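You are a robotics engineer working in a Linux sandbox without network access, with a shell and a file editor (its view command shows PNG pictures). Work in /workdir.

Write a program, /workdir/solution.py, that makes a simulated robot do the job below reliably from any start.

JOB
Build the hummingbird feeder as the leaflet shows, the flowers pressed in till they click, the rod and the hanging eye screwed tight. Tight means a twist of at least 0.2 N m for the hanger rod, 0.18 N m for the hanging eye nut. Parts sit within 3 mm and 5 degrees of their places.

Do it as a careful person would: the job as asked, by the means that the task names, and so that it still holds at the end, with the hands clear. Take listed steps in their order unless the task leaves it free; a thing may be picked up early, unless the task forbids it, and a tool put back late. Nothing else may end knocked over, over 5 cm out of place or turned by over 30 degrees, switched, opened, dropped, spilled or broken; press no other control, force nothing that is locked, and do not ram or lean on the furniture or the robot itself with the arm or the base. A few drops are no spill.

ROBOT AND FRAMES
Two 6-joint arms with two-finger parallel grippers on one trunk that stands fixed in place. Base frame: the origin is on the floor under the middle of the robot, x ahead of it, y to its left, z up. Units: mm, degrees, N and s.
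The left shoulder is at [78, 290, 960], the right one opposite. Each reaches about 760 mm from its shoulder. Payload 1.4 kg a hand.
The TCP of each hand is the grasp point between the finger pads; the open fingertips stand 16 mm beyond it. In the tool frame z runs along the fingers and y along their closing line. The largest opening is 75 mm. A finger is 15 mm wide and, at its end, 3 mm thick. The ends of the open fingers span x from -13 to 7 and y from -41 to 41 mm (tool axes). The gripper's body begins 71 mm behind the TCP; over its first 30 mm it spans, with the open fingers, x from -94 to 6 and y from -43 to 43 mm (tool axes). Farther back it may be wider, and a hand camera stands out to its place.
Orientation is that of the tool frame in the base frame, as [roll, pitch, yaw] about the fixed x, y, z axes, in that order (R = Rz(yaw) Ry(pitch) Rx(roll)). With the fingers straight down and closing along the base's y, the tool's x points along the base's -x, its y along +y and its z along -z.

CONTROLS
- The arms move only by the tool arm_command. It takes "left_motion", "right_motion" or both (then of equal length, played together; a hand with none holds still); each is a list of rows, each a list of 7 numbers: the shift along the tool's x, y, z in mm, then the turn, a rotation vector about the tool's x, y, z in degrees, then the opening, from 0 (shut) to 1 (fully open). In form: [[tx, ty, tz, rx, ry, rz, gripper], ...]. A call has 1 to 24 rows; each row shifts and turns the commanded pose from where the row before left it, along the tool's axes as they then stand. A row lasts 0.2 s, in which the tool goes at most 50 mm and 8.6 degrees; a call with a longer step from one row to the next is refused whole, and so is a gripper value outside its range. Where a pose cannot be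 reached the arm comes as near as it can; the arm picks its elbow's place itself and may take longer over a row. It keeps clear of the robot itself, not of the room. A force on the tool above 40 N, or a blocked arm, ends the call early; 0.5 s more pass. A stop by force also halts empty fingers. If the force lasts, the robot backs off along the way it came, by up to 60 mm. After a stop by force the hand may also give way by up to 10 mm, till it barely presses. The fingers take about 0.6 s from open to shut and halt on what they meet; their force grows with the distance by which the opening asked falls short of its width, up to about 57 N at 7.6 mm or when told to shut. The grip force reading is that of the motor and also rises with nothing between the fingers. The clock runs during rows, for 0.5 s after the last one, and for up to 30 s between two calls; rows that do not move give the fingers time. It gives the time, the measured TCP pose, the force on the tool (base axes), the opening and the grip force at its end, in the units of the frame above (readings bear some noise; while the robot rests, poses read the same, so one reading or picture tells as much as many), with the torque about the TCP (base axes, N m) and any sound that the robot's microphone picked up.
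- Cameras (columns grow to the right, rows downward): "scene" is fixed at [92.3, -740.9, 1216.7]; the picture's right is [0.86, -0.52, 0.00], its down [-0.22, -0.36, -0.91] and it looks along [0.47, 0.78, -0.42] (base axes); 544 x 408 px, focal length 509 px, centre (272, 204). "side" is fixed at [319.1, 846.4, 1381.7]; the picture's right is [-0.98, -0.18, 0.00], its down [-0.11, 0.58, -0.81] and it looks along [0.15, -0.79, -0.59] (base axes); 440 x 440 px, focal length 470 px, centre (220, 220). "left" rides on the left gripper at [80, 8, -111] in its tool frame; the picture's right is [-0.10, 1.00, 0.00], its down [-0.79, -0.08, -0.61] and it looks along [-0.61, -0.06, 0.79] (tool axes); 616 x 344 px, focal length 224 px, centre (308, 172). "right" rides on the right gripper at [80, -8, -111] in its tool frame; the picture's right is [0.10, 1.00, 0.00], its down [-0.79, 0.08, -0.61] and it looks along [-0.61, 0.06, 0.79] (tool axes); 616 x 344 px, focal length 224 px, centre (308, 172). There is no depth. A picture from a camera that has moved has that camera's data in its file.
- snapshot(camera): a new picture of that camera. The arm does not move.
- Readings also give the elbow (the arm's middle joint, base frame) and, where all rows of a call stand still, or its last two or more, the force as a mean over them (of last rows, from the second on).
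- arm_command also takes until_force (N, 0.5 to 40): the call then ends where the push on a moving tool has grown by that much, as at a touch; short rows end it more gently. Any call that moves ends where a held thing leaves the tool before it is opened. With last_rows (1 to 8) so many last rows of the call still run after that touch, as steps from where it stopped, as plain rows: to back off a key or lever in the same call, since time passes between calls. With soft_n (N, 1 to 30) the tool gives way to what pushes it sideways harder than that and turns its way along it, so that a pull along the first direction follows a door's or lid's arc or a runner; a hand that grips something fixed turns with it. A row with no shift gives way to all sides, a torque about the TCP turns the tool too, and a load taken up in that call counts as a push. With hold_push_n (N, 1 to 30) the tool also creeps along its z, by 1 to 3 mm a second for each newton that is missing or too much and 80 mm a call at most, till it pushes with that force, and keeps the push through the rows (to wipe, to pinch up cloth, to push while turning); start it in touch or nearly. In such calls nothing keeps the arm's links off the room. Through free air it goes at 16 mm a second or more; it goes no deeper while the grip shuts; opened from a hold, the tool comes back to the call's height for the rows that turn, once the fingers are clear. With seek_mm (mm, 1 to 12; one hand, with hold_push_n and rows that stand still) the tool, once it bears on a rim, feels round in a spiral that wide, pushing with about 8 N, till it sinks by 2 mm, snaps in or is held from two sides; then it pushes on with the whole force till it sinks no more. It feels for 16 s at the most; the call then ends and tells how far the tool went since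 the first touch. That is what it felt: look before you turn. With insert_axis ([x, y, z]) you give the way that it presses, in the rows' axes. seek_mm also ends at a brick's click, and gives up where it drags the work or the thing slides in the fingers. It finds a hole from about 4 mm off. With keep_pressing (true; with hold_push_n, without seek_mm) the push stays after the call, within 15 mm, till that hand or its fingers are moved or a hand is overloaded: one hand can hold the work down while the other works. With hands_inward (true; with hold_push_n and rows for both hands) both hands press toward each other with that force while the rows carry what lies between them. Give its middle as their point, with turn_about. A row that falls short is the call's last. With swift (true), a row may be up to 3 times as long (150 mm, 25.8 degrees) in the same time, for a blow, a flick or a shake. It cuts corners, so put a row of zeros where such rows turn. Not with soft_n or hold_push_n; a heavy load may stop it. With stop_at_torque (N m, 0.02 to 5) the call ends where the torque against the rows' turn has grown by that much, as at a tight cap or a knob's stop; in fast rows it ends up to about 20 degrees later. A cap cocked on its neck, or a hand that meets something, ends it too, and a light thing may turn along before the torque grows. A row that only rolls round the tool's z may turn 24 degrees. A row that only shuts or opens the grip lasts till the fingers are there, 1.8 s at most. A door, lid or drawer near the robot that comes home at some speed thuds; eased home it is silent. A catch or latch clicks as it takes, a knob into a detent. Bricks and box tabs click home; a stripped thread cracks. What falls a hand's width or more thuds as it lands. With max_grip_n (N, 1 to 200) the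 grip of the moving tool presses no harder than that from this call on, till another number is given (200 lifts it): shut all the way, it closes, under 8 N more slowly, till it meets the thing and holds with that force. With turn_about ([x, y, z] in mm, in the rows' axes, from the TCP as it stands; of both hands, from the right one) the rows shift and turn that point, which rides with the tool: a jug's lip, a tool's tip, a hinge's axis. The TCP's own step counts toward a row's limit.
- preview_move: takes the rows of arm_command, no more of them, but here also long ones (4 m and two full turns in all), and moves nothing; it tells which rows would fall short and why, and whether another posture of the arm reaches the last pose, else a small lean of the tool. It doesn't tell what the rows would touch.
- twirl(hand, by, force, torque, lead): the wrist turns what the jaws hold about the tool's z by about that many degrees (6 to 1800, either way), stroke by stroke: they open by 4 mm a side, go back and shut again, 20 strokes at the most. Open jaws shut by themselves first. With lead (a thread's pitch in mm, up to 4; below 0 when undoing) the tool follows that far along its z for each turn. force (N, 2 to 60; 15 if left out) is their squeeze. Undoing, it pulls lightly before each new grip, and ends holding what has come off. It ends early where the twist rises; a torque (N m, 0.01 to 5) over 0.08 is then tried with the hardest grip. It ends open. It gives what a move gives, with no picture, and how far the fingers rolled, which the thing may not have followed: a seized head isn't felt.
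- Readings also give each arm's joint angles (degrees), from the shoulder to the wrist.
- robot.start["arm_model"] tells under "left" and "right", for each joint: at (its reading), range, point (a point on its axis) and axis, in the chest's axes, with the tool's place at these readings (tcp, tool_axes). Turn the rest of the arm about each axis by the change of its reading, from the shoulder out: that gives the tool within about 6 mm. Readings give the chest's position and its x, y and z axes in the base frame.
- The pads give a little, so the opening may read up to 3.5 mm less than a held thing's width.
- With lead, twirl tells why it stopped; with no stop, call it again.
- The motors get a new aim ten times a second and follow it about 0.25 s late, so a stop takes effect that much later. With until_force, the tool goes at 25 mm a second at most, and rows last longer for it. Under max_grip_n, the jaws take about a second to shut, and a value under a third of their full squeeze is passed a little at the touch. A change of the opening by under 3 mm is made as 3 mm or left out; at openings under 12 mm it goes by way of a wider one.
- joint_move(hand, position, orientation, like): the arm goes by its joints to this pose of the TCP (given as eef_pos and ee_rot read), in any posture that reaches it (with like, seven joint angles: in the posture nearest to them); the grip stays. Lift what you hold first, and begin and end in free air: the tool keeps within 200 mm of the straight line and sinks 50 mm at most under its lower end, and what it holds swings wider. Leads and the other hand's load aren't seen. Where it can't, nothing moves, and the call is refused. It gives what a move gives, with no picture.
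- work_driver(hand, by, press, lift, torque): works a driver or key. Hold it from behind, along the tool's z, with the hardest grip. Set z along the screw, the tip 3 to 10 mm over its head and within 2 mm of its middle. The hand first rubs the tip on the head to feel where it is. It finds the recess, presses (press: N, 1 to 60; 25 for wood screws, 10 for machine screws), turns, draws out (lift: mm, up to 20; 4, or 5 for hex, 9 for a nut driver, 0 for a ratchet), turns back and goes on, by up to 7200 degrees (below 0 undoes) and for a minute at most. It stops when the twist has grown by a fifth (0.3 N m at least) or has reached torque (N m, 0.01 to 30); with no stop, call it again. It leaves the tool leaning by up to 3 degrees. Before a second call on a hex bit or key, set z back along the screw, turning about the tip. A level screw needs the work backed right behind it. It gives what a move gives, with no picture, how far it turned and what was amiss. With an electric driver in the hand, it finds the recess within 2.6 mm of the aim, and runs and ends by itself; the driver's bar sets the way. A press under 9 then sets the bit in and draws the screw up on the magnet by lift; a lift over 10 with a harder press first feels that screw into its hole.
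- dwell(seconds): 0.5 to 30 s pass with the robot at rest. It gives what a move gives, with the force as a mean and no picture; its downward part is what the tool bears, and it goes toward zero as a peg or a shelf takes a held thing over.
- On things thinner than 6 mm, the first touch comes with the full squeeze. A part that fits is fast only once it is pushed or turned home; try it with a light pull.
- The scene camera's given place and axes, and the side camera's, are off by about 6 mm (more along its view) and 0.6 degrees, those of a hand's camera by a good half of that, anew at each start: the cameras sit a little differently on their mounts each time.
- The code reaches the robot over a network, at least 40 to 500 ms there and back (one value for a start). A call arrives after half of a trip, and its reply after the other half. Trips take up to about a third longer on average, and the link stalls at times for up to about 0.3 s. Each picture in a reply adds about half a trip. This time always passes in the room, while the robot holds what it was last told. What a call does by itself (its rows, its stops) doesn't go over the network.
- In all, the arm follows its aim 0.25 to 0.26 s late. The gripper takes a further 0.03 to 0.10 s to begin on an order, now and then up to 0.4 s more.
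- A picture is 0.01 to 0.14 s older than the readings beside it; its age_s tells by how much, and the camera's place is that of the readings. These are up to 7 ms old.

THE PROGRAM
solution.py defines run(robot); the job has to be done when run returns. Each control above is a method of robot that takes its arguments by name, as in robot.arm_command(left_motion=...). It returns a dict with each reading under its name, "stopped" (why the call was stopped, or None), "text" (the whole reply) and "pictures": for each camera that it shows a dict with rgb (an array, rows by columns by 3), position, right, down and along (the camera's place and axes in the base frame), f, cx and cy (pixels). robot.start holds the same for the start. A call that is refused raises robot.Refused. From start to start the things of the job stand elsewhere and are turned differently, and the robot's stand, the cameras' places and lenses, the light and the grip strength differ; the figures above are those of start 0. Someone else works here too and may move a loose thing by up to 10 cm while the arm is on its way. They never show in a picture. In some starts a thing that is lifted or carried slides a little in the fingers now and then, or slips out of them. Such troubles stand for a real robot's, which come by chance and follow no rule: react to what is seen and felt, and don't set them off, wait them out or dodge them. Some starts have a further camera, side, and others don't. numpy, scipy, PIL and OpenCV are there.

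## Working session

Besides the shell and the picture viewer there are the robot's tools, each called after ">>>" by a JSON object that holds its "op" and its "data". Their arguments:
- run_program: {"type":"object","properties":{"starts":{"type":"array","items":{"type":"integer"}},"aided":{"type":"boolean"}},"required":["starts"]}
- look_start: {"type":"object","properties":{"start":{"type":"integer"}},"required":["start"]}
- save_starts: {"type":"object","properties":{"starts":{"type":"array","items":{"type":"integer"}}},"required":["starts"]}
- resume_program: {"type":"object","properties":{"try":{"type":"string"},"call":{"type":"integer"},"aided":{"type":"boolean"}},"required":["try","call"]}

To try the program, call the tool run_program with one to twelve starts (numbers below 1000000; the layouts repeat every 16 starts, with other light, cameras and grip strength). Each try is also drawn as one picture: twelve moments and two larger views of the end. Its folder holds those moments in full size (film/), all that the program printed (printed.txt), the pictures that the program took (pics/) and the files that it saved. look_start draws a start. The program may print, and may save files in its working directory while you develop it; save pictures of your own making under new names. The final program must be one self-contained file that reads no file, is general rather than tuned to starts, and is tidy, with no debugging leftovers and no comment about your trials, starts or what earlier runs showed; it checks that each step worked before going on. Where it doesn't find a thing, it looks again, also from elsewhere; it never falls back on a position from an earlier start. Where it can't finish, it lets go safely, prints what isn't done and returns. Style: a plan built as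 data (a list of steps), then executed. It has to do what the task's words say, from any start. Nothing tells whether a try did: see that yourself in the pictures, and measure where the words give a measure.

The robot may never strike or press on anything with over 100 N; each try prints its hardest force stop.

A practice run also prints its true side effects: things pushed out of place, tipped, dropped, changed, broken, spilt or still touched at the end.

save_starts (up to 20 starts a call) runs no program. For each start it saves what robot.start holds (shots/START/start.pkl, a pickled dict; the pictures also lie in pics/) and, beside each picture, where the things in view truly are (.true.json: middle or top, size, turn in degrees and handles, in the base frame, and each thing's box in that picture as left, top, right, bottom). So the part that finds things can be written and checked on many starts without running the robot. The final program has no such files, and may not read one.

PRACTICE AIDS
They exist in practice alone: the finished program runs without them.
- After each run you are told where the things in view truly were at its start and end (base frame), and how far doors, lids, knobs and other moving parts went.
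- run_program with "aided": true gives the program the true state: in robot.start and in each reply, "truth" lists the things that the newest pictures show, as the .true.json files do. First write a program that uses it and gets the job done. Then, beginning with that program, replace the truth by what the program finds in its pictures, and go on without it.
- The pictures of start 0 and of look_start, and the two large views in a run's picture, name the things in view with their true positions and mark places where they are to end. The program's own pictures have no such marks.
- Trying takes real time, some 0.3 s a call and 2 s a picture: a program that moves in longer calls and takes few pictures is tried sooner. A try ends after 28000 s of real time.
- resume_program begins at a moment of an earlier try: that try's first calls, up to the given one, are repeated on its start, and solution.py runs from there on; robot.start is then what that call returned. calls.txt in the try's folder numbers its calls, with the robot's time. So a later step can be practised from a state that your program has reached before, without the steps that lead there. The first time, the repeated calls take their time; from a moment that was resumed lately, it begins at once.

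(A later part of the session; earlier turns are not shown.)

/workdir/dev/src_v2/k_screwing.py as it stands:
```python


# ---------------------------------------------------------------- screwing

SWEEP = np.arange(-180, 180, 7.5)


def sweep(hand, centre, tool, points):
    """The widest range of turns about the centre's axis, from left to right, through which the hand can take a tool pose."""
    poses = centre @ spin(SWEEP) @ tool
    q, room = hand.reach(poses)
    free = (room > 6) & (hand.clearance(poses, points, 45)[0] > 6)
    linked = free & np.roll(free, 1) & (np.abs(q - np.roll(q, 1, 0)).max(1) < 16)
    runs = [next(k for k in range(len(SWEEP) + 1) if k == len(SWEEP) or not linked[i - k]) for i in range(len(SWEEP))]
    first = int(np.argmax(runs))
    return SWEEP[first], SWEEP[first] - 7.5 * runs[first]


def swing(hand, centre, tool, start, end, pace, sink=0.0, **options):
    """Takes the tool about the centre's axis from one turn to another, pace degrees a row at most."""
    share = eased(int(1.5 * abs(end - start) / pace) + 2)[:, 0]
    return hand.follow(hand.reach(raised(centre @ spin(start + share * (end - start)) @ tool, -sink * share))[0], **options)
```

```bash
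cd /workdir/dev; cat src/h_grasps.py src/i_looking.py
```

```text
# ---------------------------------------------------------------- choosing grasps

# Where on its axis a part is held and how wide it is there, how low the fingertips may go, how far the TCP
# stays back, how hard the fingers press, and every how many degrees the part offers them a grip.
Hold = namedtuple('Hold', 'height width floor depth force every', defaults=[15])
HOLDS = {'cover': Hold(21, 25.6, 11.5, 4, 35), 'ring': Hold(10, 37.2, 2.5, 4, 30), 'flower': Hold(22, 30.5, 13.5, 5, 42, 60),
         'rod': Hold(106, 5.6, 84, 0, 40), 'roof': Hold(35, 26.8, 26.5, 4, 35), 'cup': Hold(16, 51.5, 3, 3, 20),
         'nut': Hold(8, 26, 2, 8, 40)}
AZIMUTHS = np.arange(24) * 15.0
BACK = frame((0, 0, -50))

# A part is set down at pose, turned by one of turns; it comes from rise above, and is then screwed on by twist.
# A firm goal needs the grip that the part offers.
Goal = namedtuple('Goal', 'pose turns rise twist firm', defaults=[0, False])
Grasp = namedtuple('Grasp', 'cost hand tool turn opening')


def upright(pose):
    return angle(pose[:3, 2], UP) < 30


def tip_height(poses, opening=0.0):
    return put(poses, [(x, y, TIP) for x in (6.4, -5.5) for y in (opening / 2, -opening / 2)])[..., 2].min(-1)


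def grips(hold, pitches, first=0.0):
    """Tool poses in the part's frame, by azimuth and pitch, each as deep as the fingertips may go."""
    poses = frame(hold.height * UP, pointing(first + AZIMUTHS[:, None], pitches[None, :])) @ frame((1.5, 0, 0))
    depth = np.clip((hold.floor - tip_height(poses)) / np.maximum(-poses[..., 2, 2], 0.3), hold.depth, 12.5)
    return poses @ frame(-depth[..., None] * UP)


def strain(hand, poses, *further):
    """A cost for each tool pose, infinite unless the arm reaches it and the further poses that belong to it."""
    cost, down = np.full(poses.shape[:-2], np.inf), poses[..., 2, 2] < 0.1
    if down.any():
        q, room = hand.reach(poses[down])
        for pose in further:
            good = room > 3
            if good.any():
                room[good] = np.minimum(room[good], hand.reach(pose[down][good])[1])
        lean = angle(poses[down][:, :3, 2], -UP)
        cost[down] = np.where(room > 3, 3.5 * ramp(room, 18, 3) ** 2 + (lean / 35) ** 2 + (q[:, 5] / 110) ** 2 + ((q[:, 4] - 90) / 50) ** 2, np.inf)
    return cost


def placing_strain(hand, goal, tools):
    poses = goal.pose @ tools
    return strain(hand, poses, raised(poses, goal.rise), *([goal.pose @ spin(-goal.twist) @ tools] if goal.twist else []))


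def crowding(hand, pose, points, width, floor, own=()):
    """A cost for how near the gripper comes to things, at the pose and on its way there."""
    near, low = hand.clearance(pose @ frame(np.outer((0, -15, -35), UP)), points, width)
    palm = min(put(pose, block.corners)[:, 2].min() for block in PALM + FINGER[2:]) - hand.world.board
    if len(own) and hand.clearance(pose[None], own, width)[0][0] < 1 or near.min() < 2.5 or low[0] < floor + 1.5 or palm < 8:
        return np.inf
    return 3 * ramp(near.min(), 10, 2.5) ** 2 + 2 * ramp(palm, 25, 8) ** 2


def best_grasp(hand, part, pose, goal, others):
    """The best way for a hand to take the part from the pose to the goal, clear of the points in others."""
    hold, floor = HOLDS[part.kind], put(pose, part.shape.cloud)[:, 2].min()
    pitches = np.arange(-30, 61, 7.5) if upright(pose) else np.arange(-100, 101, 7.5)
    tools = grips(hold, pitches, 0 if upright(pose) else heading(pose[2, :3]))
    tools = tools @ frame(-np.clip(floor + 3 - tip_height(pose @ tools, hold.width + 16), 0, 10)[..., None] * UP)
    taking, take = pose @ tools, np.full(tools.shape[:2], np.inf)
    askew = AZIMUTHS[:, None] % (hold.every if upright(pose) else 180) > 0
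    offered = ~(askew & goal.firm) & (np.abs(taking[..., 2, 1]) < (0.45 if upright(pose) else 0.3))
    take[offered] = strain(hand, taking[offered], raised(taking[offered], 35))
    take += 3 * askew
    if np.isinf(take.min()):
        return None
    place, steps = np.full(take.shape, np.inf), np.round(np.asarray(goal.turns) / 15).astype(int)
    useful = np.any([np.roll(np.isfinite(take), step, 0) for step in steps], 0)
    place[useful] = placing_strain(hand, goal, tools[useful])
    place += ((pitches - 12) / 45) ** 2 * upright(goal.pose)
    costs = take[:, None] + place[(np.arange(24)[:, None] + steps) % 24]
    own = put(pose, part.shape.cloud[norm(part.shape.cloud[:, :2]) > hold.width / 2 + 3])
    openings, fetching, leaving, best = ((min(OPEN, hold.width + 20), 0), (hold.width + 11, 2.2)), {}, {}, None
    for index in np.argsort(costs, axis=None)[:1500]:
        i, k, j = np.unravel_index(index, costs.shape)
        cost, n = costs[i, k, j], (i + steps[k]) % 24
        if not np.isfinite(cost) or best and cost > best.cost - 0.1:
            break
        if (i, j) not in fetching:
            fetching[i, j] = min((crowding(hand, taking[i, j], others, width, floor, own) + extra, width) for width, extra in openings)
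        if np.isfinite(fetching[i, j][0]) and (n, j) not in leaving:
            leaving[n, j] = crowding(hand, goal.pose @ tools[n, j], others, hold.width + 8, hand.world.board - BOARD)
        cost += fetching[i, j][0] + leaving.get((n, j), 0)
        if np.isfinite(cost) and (best is None or cost < best.cost):
            best = Grasp(cost, hand, tools[i, j], goal.turns[k], fetching[i, j][1])
    return best


def best_turn(hand, goal):
    """The turn at which the hand best sets down what it holds, as that now sits between its fingers."""
    tools, others = spin(np.array(goal.turns)) @ inv(hand.held.local), hand.obstacles(arms=False)
    costs = [cost + min(5, crowding(hand, goal.pose @ tool, others, hand.width + 8, hand.world.board - BOARD)) if cost < np.inf else cost
             for cost, tool in zip(placing_strain(hand, goal, tools), tools)]
    return goal.turns[np.argmin(costs)] if min(costs) < np.inf else None


# ---------------------------------------------------------------- looking

# Hand, place of the TCP, azimuth and pitch from which its camera sees a stretch of the table.
LOOKOUTS = [('left', 330, 370, 1000, 5, 0), ('left', 470, 300, 975, 0, 12), ('right', 330, -270, 1000, 0, 0),
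            ('right', 470, -200, 975, 8, 12), ('left', 450, 140, 970, -15, 12), ('right', 420, -60, 970, 20, 12),
            ('left', 320, 150, 995, -15, -3), ('right', 460, -380, 970, -8, 12), ('left', 440, 460, 970, 15, 12),
            ('right', 300, -80, 995, 20, -3)]
ASIDE = {'left': (250, 420, 990), 'right': (250, -380, 990)}

# How far a held part may have slid down between the fingers, and by how much it may have swung.
SLIPS = [(0, 0), (0, 11), (0, -11), (7, 0), (15, 0), (23, 0), (-6, 0), (0, 24), (0, -24), (8, 14), (8, -14)]


class Looker:
    """Moves the hands about and keeps track of the parts."""

    def __init__(self, robot):
        self.robot, self.world = robot, World()
        self.left, self.right = self.hands = [Hand(robot, self.world, side) for side in ('left', 'right')]
        self.parts = self.world.parts
        for name in PARTS:
            self.parts[name] = Body(self.world, None, np.eye(4), np.zeros(6), name.split()[0])
        self.basin = self.parts['basin']

    def other(self, hand):
        return self.right if hand is self.left else self.left

    def built(self):
        """What shows where the build stands, the best marks first. The basin counts until the cover hides it."""
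        return [part for part in map(self.parts.get, ('ring', 'roof', 'cover', 'rod', 'cup')) if part.fitted] or [self.basin]

    def study(self, picture, parts):
        """Measures those of the parts that the picture shows; returns the ones that it confirms."""
        seen = []
        for part in parts:
            quality = part.known and self.world.track(picture, part, 3.0 if part.parent is None else 1.5)
            if part.parent is picture.camera.parent and quality < 0.45 and self.world.outline(picture, part, 8)[1] > 0.25:
                quality = self.regain(picture, part, quality) or quality
            if quality:
                settle(self.world, part.parent if part.fitted else part)
                seen.append(part)
            self.trace('study', picture.camera.parent.side, part.kind, round(float(quality), 2), quiet=True)
        return seen

    def regain(self, picture, part, quality):
        """Looks for a held part along the ways in which it may slide and swing between the fingers."""
        local, down = part.local, unit(-part.parent.pose[2, :3] * (1, 0, 1))

        def trial(slide, swing):
            part.put_at(frame(slide * down, rot((0, swing, 0))) @ local, [2.5, 0.5, 3, 1.5, 5, 1.5])
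            return self.world.track(picture, part, 0)
        found = self.world.best_of(part, (partial(trial, *slip) for slip in SLIPS), 0.6, 0.75)
        self.trace('regain', part.kind, round(float(quality), 2), round(found, 2), gap(local, part.local))
        return found

    def refind(self, picture):
        """Looks for the whole build farther afield, in case it has been moved or has turned."""
        mark, local = self.built()[0], self.basin.local
        keyed = [part for part in self.built() if part.shape.symmetry]

        def trial(shift):
            self.basin.put_at(frame(shift) @ local, [25, 25, 1, 0.3, 0.3, 0])
            for least in (0.2, 0.5):
                quality = self.world.track(picture, mark, 4, least)
                self.basin.loosen([4, 4, 0, 0, 0, 0])
                if quality and keyed:
                    self.basin.put_at(self.basin.local @ spin(self.world.turn_to_fit(picture, keyed[0])), [4, 4, 1, 0.3, 0.3, 3])
            return quality
        found = self.world.best_of(self.basin, (partial(trial, shift) for shift in [np.zeros(3), *60 * around(np.arange(6) * 60)]), 0.55, 0.7)
        self.trace('refind', round(found, 2), gap(local, self.basin.local))
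        return found

    def landmarks(self, picture):
        """The parts on the table that the picture shows, the largest first."""
        eye = picture.camera.pose
        near = [part for part in self.world.things() if not isinstance(part.parent, Arm) and (part is not self.basin or part in self.built())
                and picture.within(put(inv(eye), part.place)) and norm(part.place - eye[:3, 3]) < PATCH[part.kind][2] - 40]
        return sorted(near, key=lambda part: norm(part.place - eye[:3, 3]) / part.shape.size)

    def confirm(self, picture, part):
        """Measures a loose part; where it fits poorly, tries the other ways in which it may rest there."""
        quality = self.world.track(picture, part, 3.0)
        if quality < 0.72 and part.shape.radius < 30 and self.world.outline(picture, part, 8)[1] > 0.45:
            pixel = picture.pixel(put(inv(picture.camera.pose) @ part.pose, STANCES[part.kind][0].seen * UP))
            if self.world.best_of(part, stances(self.world, picture, part, pixel), max(quality, 0.55), 0.78):
                quality, part.level = 1.0, False
        self.trace('confirm', part.kind, round(float(quality), 2), part.place, angle(part.pose[:3, 2], UP))
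        return quality > 0.45

    def overview(self, hand, wanted=None):
        """Checks all that the hand's camera shows against what is believed, and looks for what is missing."""
        picture = hand.picture()
        if hand.width > 40 and not hand.held:
            self.world.track(picture, hand)
        for part in self.landmarks(picture):
            loose = part.parent is None
            if self.confirm(picture, part) if part is wanted and loose else self.study(picture, [part]):
                part.sure = True
                settle(self.world, part)
            elif loose and (part is wanted or self.world.outline(picture, part, 8)[1] > 0.7):
                part.sure = False
        flowers = sorted((part for part in self.world.things() if part.kind == 'flower'),
                         key=lambda part: (part.parent is None, part is not wanted, not part.sure))
        for i, flower in enumerate(flowers):
            if flower.parent is None and any(twin.known and norm(twin.place - flower.place) < 20 for twin in flowers[:i]):
                flower.known = flower.sure = False
        find(self.world, picture)

    def look(self, hand, *parts):
        return self.study(hand.picture(), parts)

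    def measure(self, hand, *parts):
        """Both cameras look at the build and at the parts. Returns those that either of them confirms."""
        marks, pictures = [part for part in self.built() if part not in parts], [eye.picture() for eye in (hand, self.other(hand))]
        seen = [part for picture in pictures for part in self.study(picture, marks)]
        if not seen and any(self.refind(picture) for picture in pictures[::-1]):
            seen = [part for picture in pictures for part in self.study(picture, marks)]
        if not seen:
            self.basin.sure = False
            raise Trouble('the basin is not where it was')
        return seen + [part for picture in pictures for part in self.study(picture, parts)]

    def stand_aside(self, hand):
        self.move(hand, frame(ASIDE[hand.side], pointing(0, 0)), yielding=True)

    def make_room(self, hand, *poses):
        """Sends the other hand aside if it is in the way of this one at any of the tool poses."""
        other = self.other(hand)
        points = np.concatenate([hand.cloud(hand.reach(pose)[0]) for pose in poses])
        if other.clearance(other.pose[None], points, other.width)[0][0] < 45:
            self.stand_aside(other)

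    def move(self, hand, pose, yielding=False):
        """Takes the tool to a pose by a free way. Unless it yields to the other hand, that one makes room."""
        q, room = hand.reach(pose)
        if room < -2:
            raise Trouble('the %s arm does not reach' % hand.side)
        if not yielding:
            self.make_room(hand, pose)
        spare, path = hand.route(q)
        if spare < -5 and not yielding and norm(self.other(hand).pose[:3, 3] - ASIDE[self.other(hand).side]) > 50:
            self.stand_aside(self.other(hand))
            spare, path = hand.route(q)
        if spare < -5:
            spare, path = max((spare, path), hand.detour(q), key=lambda way: way[0])
        self.trace('move', hand.side, pose[:3, 3], angle(pose[:3, 2], -UP), 'spare', spare, quiet=spare > 0)
        if spare < -12:
            raise Trouble('there is no free way for the %s arm' % hand.side)
        hand.travel(path, 60 if hand.held else 80)

    def lookout(self, side, x, y, z, azimuth, pitch):
        """Looks out from there, or from higher up if the build is in the way."""
        hand = getattr(self, side)
        poses = frame([(x - 0.6 * up, y, z + up) for up in (0, 40, 80, 120)], pointing(azimuth, pitch))
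        poses = poses[(hand.clearance(poses, hand.obstacles(arms=False), OPEN)[0] > 30) & (hand.reach(poses)[1] > 0)]
        if len(poses) and not hand.held:
            hand.grip = 1.0
            self.move(hand, poses[0])
            self.overview(hand)

    def survey(self):
        for count, lookout in enumerate(LOOKOUTS):
            if count >= 4 and all(part.sure for part in self.parts.values() if part.shape.radius > 20):
                break
            self.lookout(*lookout)

    def view_pose(self, hand, point, distances, pitches, points, target=None):
        """A pose from which this hand's camera sees the point, with the gripper clear of the points."""
        azimuth, mount = heading(point - hand.chain.points[0]), hand.camera.local
        for distance in distances:
            for pitch in pitches:
                for turn in (0, 15, -15, 35, -35):
                    R = pointing(azimuth + turn, pitch)
                    eye = point - distance * R @ mount[:3, :3] @ unit(np.array([0, -0.42, 1]))
                    pose = frame(eye - R @ mount[:3, 3], R)
                    if hand.reach(pose)[1] > 4 and (target is None or self.world.past_parts(eye, point[None], target).all()):
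                        near, low = hand.clearance(pose[None], points, OPEN)
                        if near[0] > 50 and low[0] > self.world.board + 40:
                            return pose

    def inspect(self, point, part):
        """Looks for the part at a point, from close by, with one hand or else the other."""
        part.sure = False
        for hand in sorted(self.hands, key=lambda hand: norm(point - hand.chain.points[0])):
            pose = self.view_pose(hand, point + 10 * UP, (230, 270, 320, 380), (10, 22, 35, 0), hand.obstacles(arms=False), part)
            if pose is not None and not hand.held:
                hand.grip = 1.0
                self.move(hand, pose)
                self.overview(hand, part)
                break
        return part.sure

    def locate(self, part):
        """Finds a loose part: where it was last seen, else at whatever looked like it, else from the lookouts."""
        if part.known and self.inspect(part.place, part):
            return
        part.hand_to(None)
        checked = []
        for lookout in [None] + LOOKOUTS:
            if lookout:
                self.lookout(*lookout)
            leads = sorted((lead for lead in self.world.leads if lead[1] == part.kind), key=lambda lead: -lead[0])
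            self.world.leads = [lead for lead in self.world.leads if lead[1] != part.kind]
            fresh = [point for _, _, point in leads if all(norm(point - old) > 60 for old in checked)]
            for point in [part.place] if part.sure else fresh[:2]:
                if part.sure or all(norm(point - old) > 60 for old in checked):
                    checked.append(point)
                    if self.inspect(point, part) and (norm(part.place - point) < 60 or self.inspect(part.place, part)):
                        return
        raise Trouble('the %s is nowhere to be seen' % part.kind)

    def watch(self, hand, point, *poses):
        """Puts the other hand where its camera sees the point from the side, clear of this hand's poses."""
        other = self.other(hand)
        points = np.concatenate([other.obstacles()] + [hand.cloud(hand.reach(pose)[0]) for pose in poses])
        pose = self.view_pose(other, point, (220, 260, 310, 370), (45, 35, 25), points)
        if pose is None:
            self.make_room(hand, *poses)
        elif norm(gap(other.pose, pose)[:3]) > 25:
            other.grip = 1.0
            self.move(other, pose)
```

```bash
cd /workdir/dev; cat src/j_fitting.py src/k_screwing.py
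```

```text
# ---------------------------------------------------------------- fitting parts

# What a part sits on and how high in that one's frame; how far above that it meets its hole or pin, with which
# height of its own; from how high it comes; how well it must be aimed; the turns it may have; and where it comes
# to rest before it is pressed or screwed on.
Seat = namedtuple('Seat', 'on height mouth aim clear tolerance turns rest', defaults=[AZIMUTHS, 0.0])
SEATS = {'cover': Seat('basin', 29.0, 34.0, 5.0, 55, 0.8), 'ring': Seat('cover', 9.0, 18.8, 0.0, 45, 1.2, AZIMUTHS[::6]),
         'flower': Seat('cover', 2.0, 7.0, 0.0, 30, 0.5, rest=1.0), 'rod': Seat('basin', 56.8, 11.2, 0.0, 30, 0.5, rest=8.8),
         'roof': Seat('rod', 57.0, 59.0, 22.5, 100, 0.9), 'cup': Seat('rod', 100.2, 38.3, 0.0, 56, 0.6),
         'nut': Seat('rod', 127.9, 10.6, 0.0, 28, 0.6, rest=8.2)}
THREADED = ('rod', 'nut')
PECKS = 0.9 * np.r_[np.zeros((2, 3)), around([0, 180, 90, 270])]
AWKWARD = 12.0


class Mount:
    """A part on its way onto its seat. Heights count from where it is to end."""

    def __init__(self, part, port=None):
        self.part, self.port, self.seat, self.turn = part, port, SEATS[part.kind], 0.0
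        self.offset = self.seat.height * UP + (0 if port is None else PORT_RADIUS * around(90.0 * port))
        self.keyed = len(self.seat.turns) < len(AZIMUTHS)

    def pose(self, height=0.0):
        return self.part.world.parts[self.seat.on].pose @ frame(self.offset + height * UP) @ spin(self.turn)

    def goal(self):
        return Goal(self.pose() @ spin(-self.turn), self.seat.turns, self.seat.clear, 60 * (self.part.kind in THREADED), True)

    def tool(self, height):
        return self.pose(height) @ inv(self.part.local)

    @property
    def point(self):
        return put(self.part.pose, self.seat.aim * UP)

    @property
    def mouth(self):
        return put(self.pose(self.seat.mouth), self.seat.aim * UP)

    @property
    def height(self):
        return put(inv(self.pose()), self.point)[2] - self.seat.aim

    @property
    def aside(self):
        return norm(put(inv(self.pose()), self.point)[:2])

    @property
    def tilt(self):
        return angle(self.part.pose[:3, 2], self.pose()[:3, 2])

    @property
    def askew(self):
        return heading(self.part.pose[:3, 0] @ self.pose()[:3, :3])

    def seated(self):
        return self.aside < 2.5 and self.tilt < 4 and abs(self.askew) < 4 and self.height < self.seat.rest + 2.5


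class Fitter(Looker):
    """Takes parts and puts them on their seats."""

    def __init__(self, robot):
        super().__init__(robot)
        self.homes, self.free_ports = {}, [0, 1, 2, 3]

    def choose(self, part, pose, goal, extra=np.zeros((0, 3))):
        """The best grasp of either hand that takes the part from the pose to the goal."""
        others = np.r_[self.left.obstacles(skip=[part], arms=False), extra]
        found = [best_grasp(hand, part, pose, goal, others) for hand in self.hands]
        return min((grasp for grasp in found if grasp), key=lambda grasp: grasp.cost, default=None)

    def rests(self, part, pose):
        """The ways to set down a part that now has the pose, upright or as it lies, where it or a mounted part first stood."""
        others = self.left.obstacles(skip=[part], arms=False)
        others, size = others[others[:, 2] < self.world.board + 70, :2], part.shape.radius if upright(pose) else part.shape.size
        lying = frame(-np.append(put(pose, part.shape.middle)[:2], put(pose, part.shape.cloud)[:, 2].min())) @ pose
        for other, home in {part: pose[:3, 3] - lying[:3, 3], **self.homes}.items():
            spare = other.shape.radius - size - 5
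            for spot in [home, *(home + spare * around([0, 90, 180, 270]) if spare > 20 else ())]:
                if (other is part or other.fitted) and norm(others - spot[:2]).min() > size + 3:
                    if spare > 0 or other.kind == part.kind:
                        yield Goal(frame(spot), AZIMUTHS, 30)
                    for turn in () if upright(pose) else AZIMUTHS[::3]:
                        yield Goal(frame(spot) @ spin(turn) @ lying, [0.0], 30)

    def relay(self, part, goal, limit=np.inf):
        """Moves the part to a spot from which it goes to the goal at a cost under the limit. Returns whether there was one."""
        options = []
        for rest in sorted(self.rests(part, part.pose), key=lambda rest: max(norm(rest.pose[:3, 3] - hand.chain.points[0]) for hand in self.hands)):
            first = self.choose(part, part.pose, rest)
            second = first and self.choose(part, rest.pose, goal)
            if second and second.cost < limit:
                options.append((second.cost + first.cost / 2, first, rest))
                if len(options) == 6:
                    break
        if options:
            cost, first, rest = min(options, key=lambda option: option[0])
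            self.trace('relay', part.kind, first.hand.side, first.cost, cost - first.cost / 2, rest.pose[:3, 3], upright(rest.pose))
            self.take(part, first)
            self.set_down(first.hand, rest)
        return bool(options)

    def fetch(self, part, mounts):
        """Takes the part with the grasp that best suits one of the mounts. Returns the hand and that mount."""
        for direct in (False, True):
            self.locate(part)
            options = [(grasp, mount) for mount in mounts for grasp in [self.choose(part, part.pose, mount.goal())] if grasp]
            grasp, mount = min(options, key=lambda option: option[0].cost, default=(None, mounts[0]))
            self.trace('fetch', part.kind, part.place, grasp and (grasp.hand.side, round(grasp.cost, 1), round(angle(grasp.tool[:3, 2], -UP))))
            if direct or grasp and grasp.cost < AWKWARD or not self.relay(part, mount.goal(), grasp.cost - 3 if grasp else np.inf):
                break
        if grasp is None:
            raise Trouble('no hand gets the %s to its seat' % part.kind)
        self.take(part, grasp)
        return grasp.hand, mount

    def take(self, part, grasp):
        hand, planned = grasp.hand, part.pose
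        hand.grip = grasp.opening / OPEN
        self.make_room(hand, planned @ grasp.tool)
        outside = hand.outside(planned @ grasp.tool, 50)
        self.move(hand, outside)
        for back in (50, 18):
            picture = hand.picture()
            if not self.study(picture, [part]) and (back > 20 or self.world.outline(picture, part, 8)[1] > 0.6):
                raise Trouble('the %s is not where it was' % part.kind)
            if back > 20:
                way = gap(planned @ grasp.tool, outside)
                hand.line(moved(part.pose @ grasp.tool, way * 18 / max(18, norm(way[:3]))), speed=70)
        self.close_in(hand, part.pose @ grasp.tool)
        if part.parent is None and part.pose[2, 2] > 0.99:
            self.homes.setdefault(part, part.place)
        self.grasp(hand, part)
        hand.line(raised(hand.pose, 30))
        self.look(hand, part)
        self.trace('took', part.kind, hand.width, gap(inv(grasp.tool), part.local))

    def close_in(self, hand, pose, tolerance=1.8):
        for speed in (70, 40, 40):
            if norm(gap(hand.pose, pose)[:3]) > tolerance:
                hand.line(pose, speed=speed)

    def pinch(self, hand, hold):
        hand.set_fingers(0, hold.force)
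        return abs(hand.width - hold.width + 1) < 4

    def grasp(self, hand, part):
        """Shuts the fingers on a round part, which centres it between them."""
        hold, opening = HOLDS[part.kind], hand.width
        if not self.pinch(hand, hold):
            self.trace('missed', hand.width)
            hand.set_fingers(opening)
            raise Trouble('the fingers missed the %s' % part.kind)
        hand.held, hand.held_width, hand.taken_at, hand.sounds, part.level = part, hand.width, part.pose, '', False
        part.hand_to(hand)
        part.loosen([0.7, 3, 0.7, 4, 1.5, 0.5])
        local, rows = part.local, np.zeros((2, len(self.world.state)))
        rows[0, part.at] = lever(local[:3, 2] * hold.height)[1] / 0.4
        rows[1, part.at[3:]] = np.cross(local[:3, 2], (0, 1, 0)) / 1.5
        self.world.learn(rows, -np.array([put(local, hold.height * UP)[1] / 0.4, np.degrees(local[1, 2]) / 1.5]))

    def let_go(self, hand, parent):
        """Eases off, opens the fingers and draws them away."""
        part, hand.held = hand.held, None
        part.hand_to(parent)
        part.loosen([1.5, 1.5, 2, 1.5, 1.5, 1.5])
        hand.queue([hand.slack] * 2)
        hand.set_fingers(hand.width + 14)
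        hand.withdraw()

    def set_down(self, hand, goal):
        part, turn = hand.held, best_turn(hand, goal)
        if turn is None:
            raise Trouble('the %s cannot be set down there' % part.kind)
        pose = goal.pose @ spin(turn)
        self.move(hand, raised(pose, 25) @ inv(part.local))
        self.look(hand, part, *self.built()[:1])
        hand.line(raised(pose, 7) @ inv(part.local), speed=50)
        hand.dip(part.place, part.place[2] - pose[2, 3] + 3)
        self.let_go(hand, None)

    def aim(self, hand, mount, offset):
        """Brings the held part to where the shoulder alone can dip it into its hole, or onto its pin."""
        seat, far = mount.seat, True
        for last in [False] * 5 + [True]:
            if far:
                hand.line(frame(hand.sway(mount.point)[:, 1] / hand.sway(mount.point)[2, 1] * 5.5 + offset) @ mount.tool(seat.mouth), speed=50)
            seen = self.measure(hand, mount.part)
            miss, above = norm(hand.miss(mount.point, mount.mouth + offset)), mount.height - seat.mouth
            self.trace('aim', above, hand.miss(mount.point, mount.mouth + offset), 'tilt', mount.tilt, ''.join(part.kind[:2] for part in seen))
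            far = miss > 5 or not 1.0 < above < 11 or mount.tilt > 5
            if last or not far and miss < seat.tolerance:
                return
            if not far:
                hand.trim(mount.point, mount.mouth + offset)

    def enter(self, hand, mount, offset):
        """Tries once to start the held part in. Returns whether it is in."""
        seat = mount.seat
        depth = min(3.0, (seat.mouth - seat.rest) * 0.6)
        self.aim(hand, mount, offset)
        hand.dip(mount.point, mount.height - seat.mouth + 5.5)
        for last in (False, True):
            self.measure(hand, mount.part)
            self.trace('dipped', mount.height - seat.mouth, 'aside', mount.aside, 'tilt', mount.tilt, true=mount.part.kind)
            if mount.height < seat.mouth - depth or last or angle(hand.pose[:3, 2], -UP) > 35:
                return mount.height < seat.mouth - depth and mount.aside < 3
            hand.rub(mount.point)

    def insert(self, hand, mount):
        """Brings the held part over its seat, starts it in and lowers it as far as it goes."""
        seat, mount.turn = mount.seat, best_turn(hand, mount.goal())
        if mount.turn is None:
            mount.turn = 0.0
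            raise Trouble('the %s sits badly in the fingers' % mount.part.kind)
        self.watch(hand, mount.mouth, mount.tool(seat.clear), *(mount.pose() @ spin(-turn) @ inv(mount.part.local)
                                                               for turn in ((0, 50, 100) if mount.part.kind in THREADED else (0,))))
        self.move(hand, mount.tool(seat.clear))
        self.measure(hand, mount.part)
        if norm(gap(hand.pose, mount.tool(seat.clear))[:2]) > 12:
            self.move(hand, mount.tool(seat.clear))
        if not any(self.enter(hand, mount, offset) for offset in PECKS):
            raise Trouble('the %s does not go in' % mount.part.kind)
        before = np.inf
        while seat.rest + 1.5 < mount.height < before - 2.5:
            before = mount.height
            hand.line(mount.tool(max(before - 16, seat.rest - 3)), speed=40, free=False)
            self.trace('lower', mount.height, mount.aside)

    def release(self, hand, mount):
        """Lets go of the part. Returns whether it is then seen on its seat."""
        part = mount.part
        self.let_go(hand, self.basin)
        if not mount.keyed:
            mount.turn += mount.askew
        pictures, left_at = [eye.picture() for eye in self.hands], part.local
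        for picture in pictures:
            self.study(picture, self.built())

        def trial(local):
            part.put_at(local, [1.2, 1.2, 3, 2, 2, 3])
            return max([self.world.track(picture, part, 1.0) for picture in pictures])
        resting = inv(self.basin.pose) @ mount.pose(mount.seat.rest)
        seen = self.world.best_of(part, (partial(trial, local) for local in (resting, left_at)), 0.4, 0.7)
        self.trace('released', seen, mount.height, mount.aside, mount.tilt, mount.seated(), true=part.kind)
        if not seen:
            part.put_at(resting, [1.2, 1.2, 3, 2, 2, 3])
        return seen and mount.seated()

    def fasten(self, mount):
        """From now on the part counts as mounted, square on its seat."""
        part, sideways = mount.part, [0, 1, 3, 4]
        misses = gap(part.local, inv(self.basin.pose) @ mount.pose())
        self.world.learn(np.eye(len(self.world.state))[part.at[sideways]] / 0.4, misses[sideways] / 0.4)
        part.fitted = part.sure = True

    def fit(self, name):
        """Sets a part on its seat."""
        hand, mount = self.fetch(self.parts[name], [Mount(self.parts[name])])
        self.insert(hand, mount)
        if mount.height > mount.seat.mouth - 8:
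            raise Trouble('the %s jams' % name)
        if not self.release(hand, mount):
            raise Trouble('the %s is not on its seat' % name)
        self.fasten(mount)

    def click_in(self):
        """Presses one more flower into a port until it clicks. The far ones go first, while there is most room."""
        flower = max((self.parts[name] for name in FLOWERS if not self.parts[name].fitted),
                     key=lambda part: (part.known, min(norm(part.place - hand.chain.points[0]) for hand in self.hands)))
        hand, mount = self.fetch(flower, [Mount(flower, port) for port in self.free_ports])
        self.insert(hand, mount)
        if not hand.press(mount.point, (14, 25, 31, 36, 40), lambda: 'snap' in hand.sounds):
            raise Trouble('the flower does not click')
        self.release(hand, mount)
        self.fasten(mount)
        self.free_ports.remove(mount.port)

    def clear_space(self):
        """Moves those parts away that no hand could take once the wide ring and roof are on."""
        wide = np.concatenate([put(self.basin.pose, SHAPES[kind].cloud + height * UP) for kind, height in (('ring', 38), ('rod', 57), ('roof', 114))])
        for part in self.world.things():
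            extra = wide if part.kind in ('cup', 'nut') else wide[:len(SHAPES['ring'].cloud)]
            if part.parent is None and part.shape.radius < 30 and norm(part.place - self.basin.place) < 220:
                anywhere = Goal(part.pose, [0.0], 30)
                now, later = self.choose(part, part.pose, anywhere), self.choose(part, part.pose, anywhere, extra)
                self.trace('space', part.kind, now and now.cost, later and later.cost, quiet=True)
                if now and (later is None or later.cost > now.cost + 5):
                    self.locate(part)
                    self.relay(part, Goal(raised(self.basin.pose, 100), AZIMUTHS, 30))


# ---------------------------------------------------------------- screwing

PITCH = 1.2
SWEEP = np.arange(-180, 180, 7.5)
KNOBS = {'rod': Hold(78, 23.4, 60, 4, 45), 'nut': Hold(8, 26, 1.5, 6, 45)}

# A hand holds a part with this tool pose, in the frame of the screw's axis, and turns it from start to end.
Stroke = namedtuple('Stroke', 'hand tool start end')


def sweep(hand, axis, tool, points, width):
    """For each turn in SWEEP, how far the hand can take the tool pose clockwise about the axis from there."""
    poses = axis @ spin(SWEEP) @ tool
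    q, room = hand.reach(poses)
    free = (room > 5) & (hand.clearance(poses, points, width)[0] > 2)
    linked = free & np.roll(free, 1) & (np.abs(q - np.roll(q, 1, 0)).max(1) < 16)
    return 7.5 * np.array([next(k for k in range(len(SWEEP)) if k == 30 or not linked[i - k]) for i in range(len(SWEEP))])


def swing(hand, axis, tool, start, end, pace, push=0.0):
    """Takes the tool about the axis from one turn to another, pace degrees a row at most; if asked, pushing down meanwhile."""
    turns = start + np.r_[0, eased(int(1.5 * abs(end - start) / pace) + 2)[:, 0]] * (end - start)
    path = hand.reach(axis @ spin(turns) @ tool)[0]
    if push:
        hand.queue([hand.command + hand.lead_for(hand.q, share * push) for share in (0.5, 1)])
    if not hand.follow(path, free=not push, push=push):
        raise Trouble('the %s arm was stopped in its stroke' % hand.side)


class Builder(Fitter):
    """Screws the threaded parts on, and recovers from what goes wrong."""

    def axis(self, part):
        """An upright frame on the screw's axis, at the foot of the part."""
        height = KNOBS[part.kind].height
        return frame(put(part.pose, height * UP) - height * UP)

    def start_thread(self, hand, mount):
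        """Gives the held part its first turn. Returns whether it then withstands a light pull."""
        part = mount.part
        axis = frame(mount.pose(mount.height)[:3, 3])
        tool = inv(axis) @ hand.pose
        span = sweep(hand, axis, tool, hand.obstacles(), hand.width)[len(SWEEP) // 2]
        swing(hand, axis, tool, 0, -span, 14, push=3.0)
        hand.send([hand.slack] * 2)
        self.measure(hand, part)
        pose, before = hand.pose, mount.height
        hand.line(raised(pose, 12), speed=40, free=False)
        self.basin.loosen([1, 1, 4, 1, 1, 2])
        self.measure(hand, part)
        holds = mount.height < before + 4.5
        self.trace('pull', span, 'before', before, 'after', mount.height, 'rose', hand.pose[2, 3] - pose[2, 3], holds, true=part.kind)
        if holds:
            hand.line(raised(pose, -1), speed=40, free=False)
        self.basin.loosen([1, 1, 4, 1, 1, 2])
        self.basin.level = False
        return holds

    def best_stroke(self, part):
        """The longest stroke that either hand can make, steep ones preferred."""
        hold, axis, others, options = KNOBS[part.kind], self.axis(part), self.left.obstacles(skip=[part], arms=False), []
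        pitches = np.arange(0, 61, 7.5)
        for hand in self.hands:
            for pitch, tool in zip(pitches, grips(hold, pitches)[0]):
                spans = sweep(hand, axis, tool, others, hold.width + 16)
                start = SWEEP[spans.argmax()]
                options.append((spans.max() - 0.5 * abs(pitch - 10), Stroke(hand, tool, start, start - spans.max())))
        stroke = max(options, key=lambda option: option[0])[1]
        self.trace('stroke', stroke.hand.side, angle(stroke.tool[:3, 2], -UP), stroke.start, stroke.end)
        if stroke.start - stroke.end < 30:
            raise Trouble('no hand can turn the %s' % part.kind)
        return stroke

    def turned_along(self, hand, part):
        """Looks at the build after a stroke. Returns by how much it has turned with the screw, within a quarter turn."""
        before, ring = heading(self.basin.pose[:3, 0]), self.built()[0]
        pictures = [eye.picture() for eye in (hand, self.other(hand))]
        best = max(pictures, key=lambda picture: self.world.outline(picture, ring, 8)[1])
        self.basin.put_at(self.basin.local @ spin(self.world.turn_to_fit(best, ring)))
        self.basin.loosen([1.5, 1.5, 0, 0, 0, 2])
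        part.loosen([0, 0, 0.6, 0, 0, 8 * bool(part.shape.symmetry)])
        seen = [self.study(picture, [mark for mark in self.built() if mark is not part] + [part]) for picture in pictures]
        self.trace('seen', [''.join(mark.kind[:2] for mark in marks) for marks in seen], quiet=True)
        if not any(seen):
            self.measure(hand, part)
        return (before - heading(self.basin.pose[:3, 0]) + 10) % 90 - 10

    def regrip(self, stroke, part, at):
        hand, hold = stroke.hand, KNOBS[part.kind]
        self.close_in(hand, self.axis(part) @ spin(at) @ stroke.tool, 2.5)
        if not self.pinch(hand, hold):
            self.trace('missed', hand.width)
            raise Trouble('the fingers missed the %s' % part.kind)

    def make_stroke(self, stroke, mount, start, end, push):
        """Grips the part, turns it pushing down, lets go and swings back. Returns how far the build turned along."""
        hand, part, axis = stroke.hand, mount.part, self.axis(mount.part)
        self.regrip(stroke, part, start)
        swing(hand, axis, stroke.tool, start, end, 18, push)
        self.trace('swung', hand.twist(axis), hand.reading[hand.side + '_ft_torque'], hand.reading[hand.side + '_contact_force'], quiet=True)
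        hand.queue([hand.slack + hand.lead_for(hand.q, share * push) for share in (0.4, -0.1, -0.1)])
        hand.set_fingers(hand.width + 17)
        swing(hand, axis, stroke.tool, end, start, 24)
        part.put_at(raised(part.local, (end - start) / 360 * PITCH * (mount.height > 0.5)) @ spin(end - start))
        return self.turned_along(hand, part)

    def run_down(self, mount):
        """Turns the part stroke by stroke until it meets its seat, which shows in that the whole build turns along."""
        part = mount.part
        stroke = self.best_stroke(part)
        hand, poses = stroke.hand, self.axis(part) @ spin(np.linspace(stroke.start, stroke.end, 6)) @ stroke.tool
        hand.grip = (KNOBS[part.kind].width + 16) / OPEN
        self.watch(hand, part.place, *poses)
        self.move(hand, hand.outside(poses[0]))
        self.measure(hand, part)
        for _ in range(int(12 * 360 / (stroke.start - stroke.end))):
            along = self.make_stroke(stroke, mount, stroke.start, stroke.end, 8.0)
            self.trace('stroked', mount.height, 'along', along, self.basin.place, true=part.kind)
            if mount.height < 1.2 and along > 15:
                return stroke
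        raise Trouble('the %s does not run down' % part.kind)

    def screw_on(self, name):
        """Starts a threaded part on its thread and runs it down."""
        part = self.parts[name]
        mount = Mount(part)
        if not part.fitted:
            hand, _ = self.fetch(part, [mount])
            for last in (False, False, True):
                self.insert(hand, mount)
                if self.start_thread(hand, mount):
                    break
                if last:
                    raise Trouble('the thread of the %s does not take' % name)
            self.release(hand, mount)
            self.fasten(mount)
        return mount

    def recover(self):
        """Sets down what the hands hold, and takes them clear."""
        for hand in self.hands:
            if hand.held:
                hand.line(raised(hand.pose, 5))
                self.put_away(hand)
            hand.queue([hand.slack])
            hand.set_fingers(hand.width + 14)
            hand.withdraw()

    def put_away(self, hand):
        part = hand.held
        if norm((part.place - self.basin.place)[:2]) < 60:
            mount = Mount(part)
            hand.line(raised(hand.pose, max(0, mount.seat.clear - mount.height)))
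        for rest in self.rests(part, hand.taken_at):
            if best_turn(hand, rest) is not None:
                return self.set_down(hand, rest)
        raise Trouble('there is no place for the %s' % part.kind)
```

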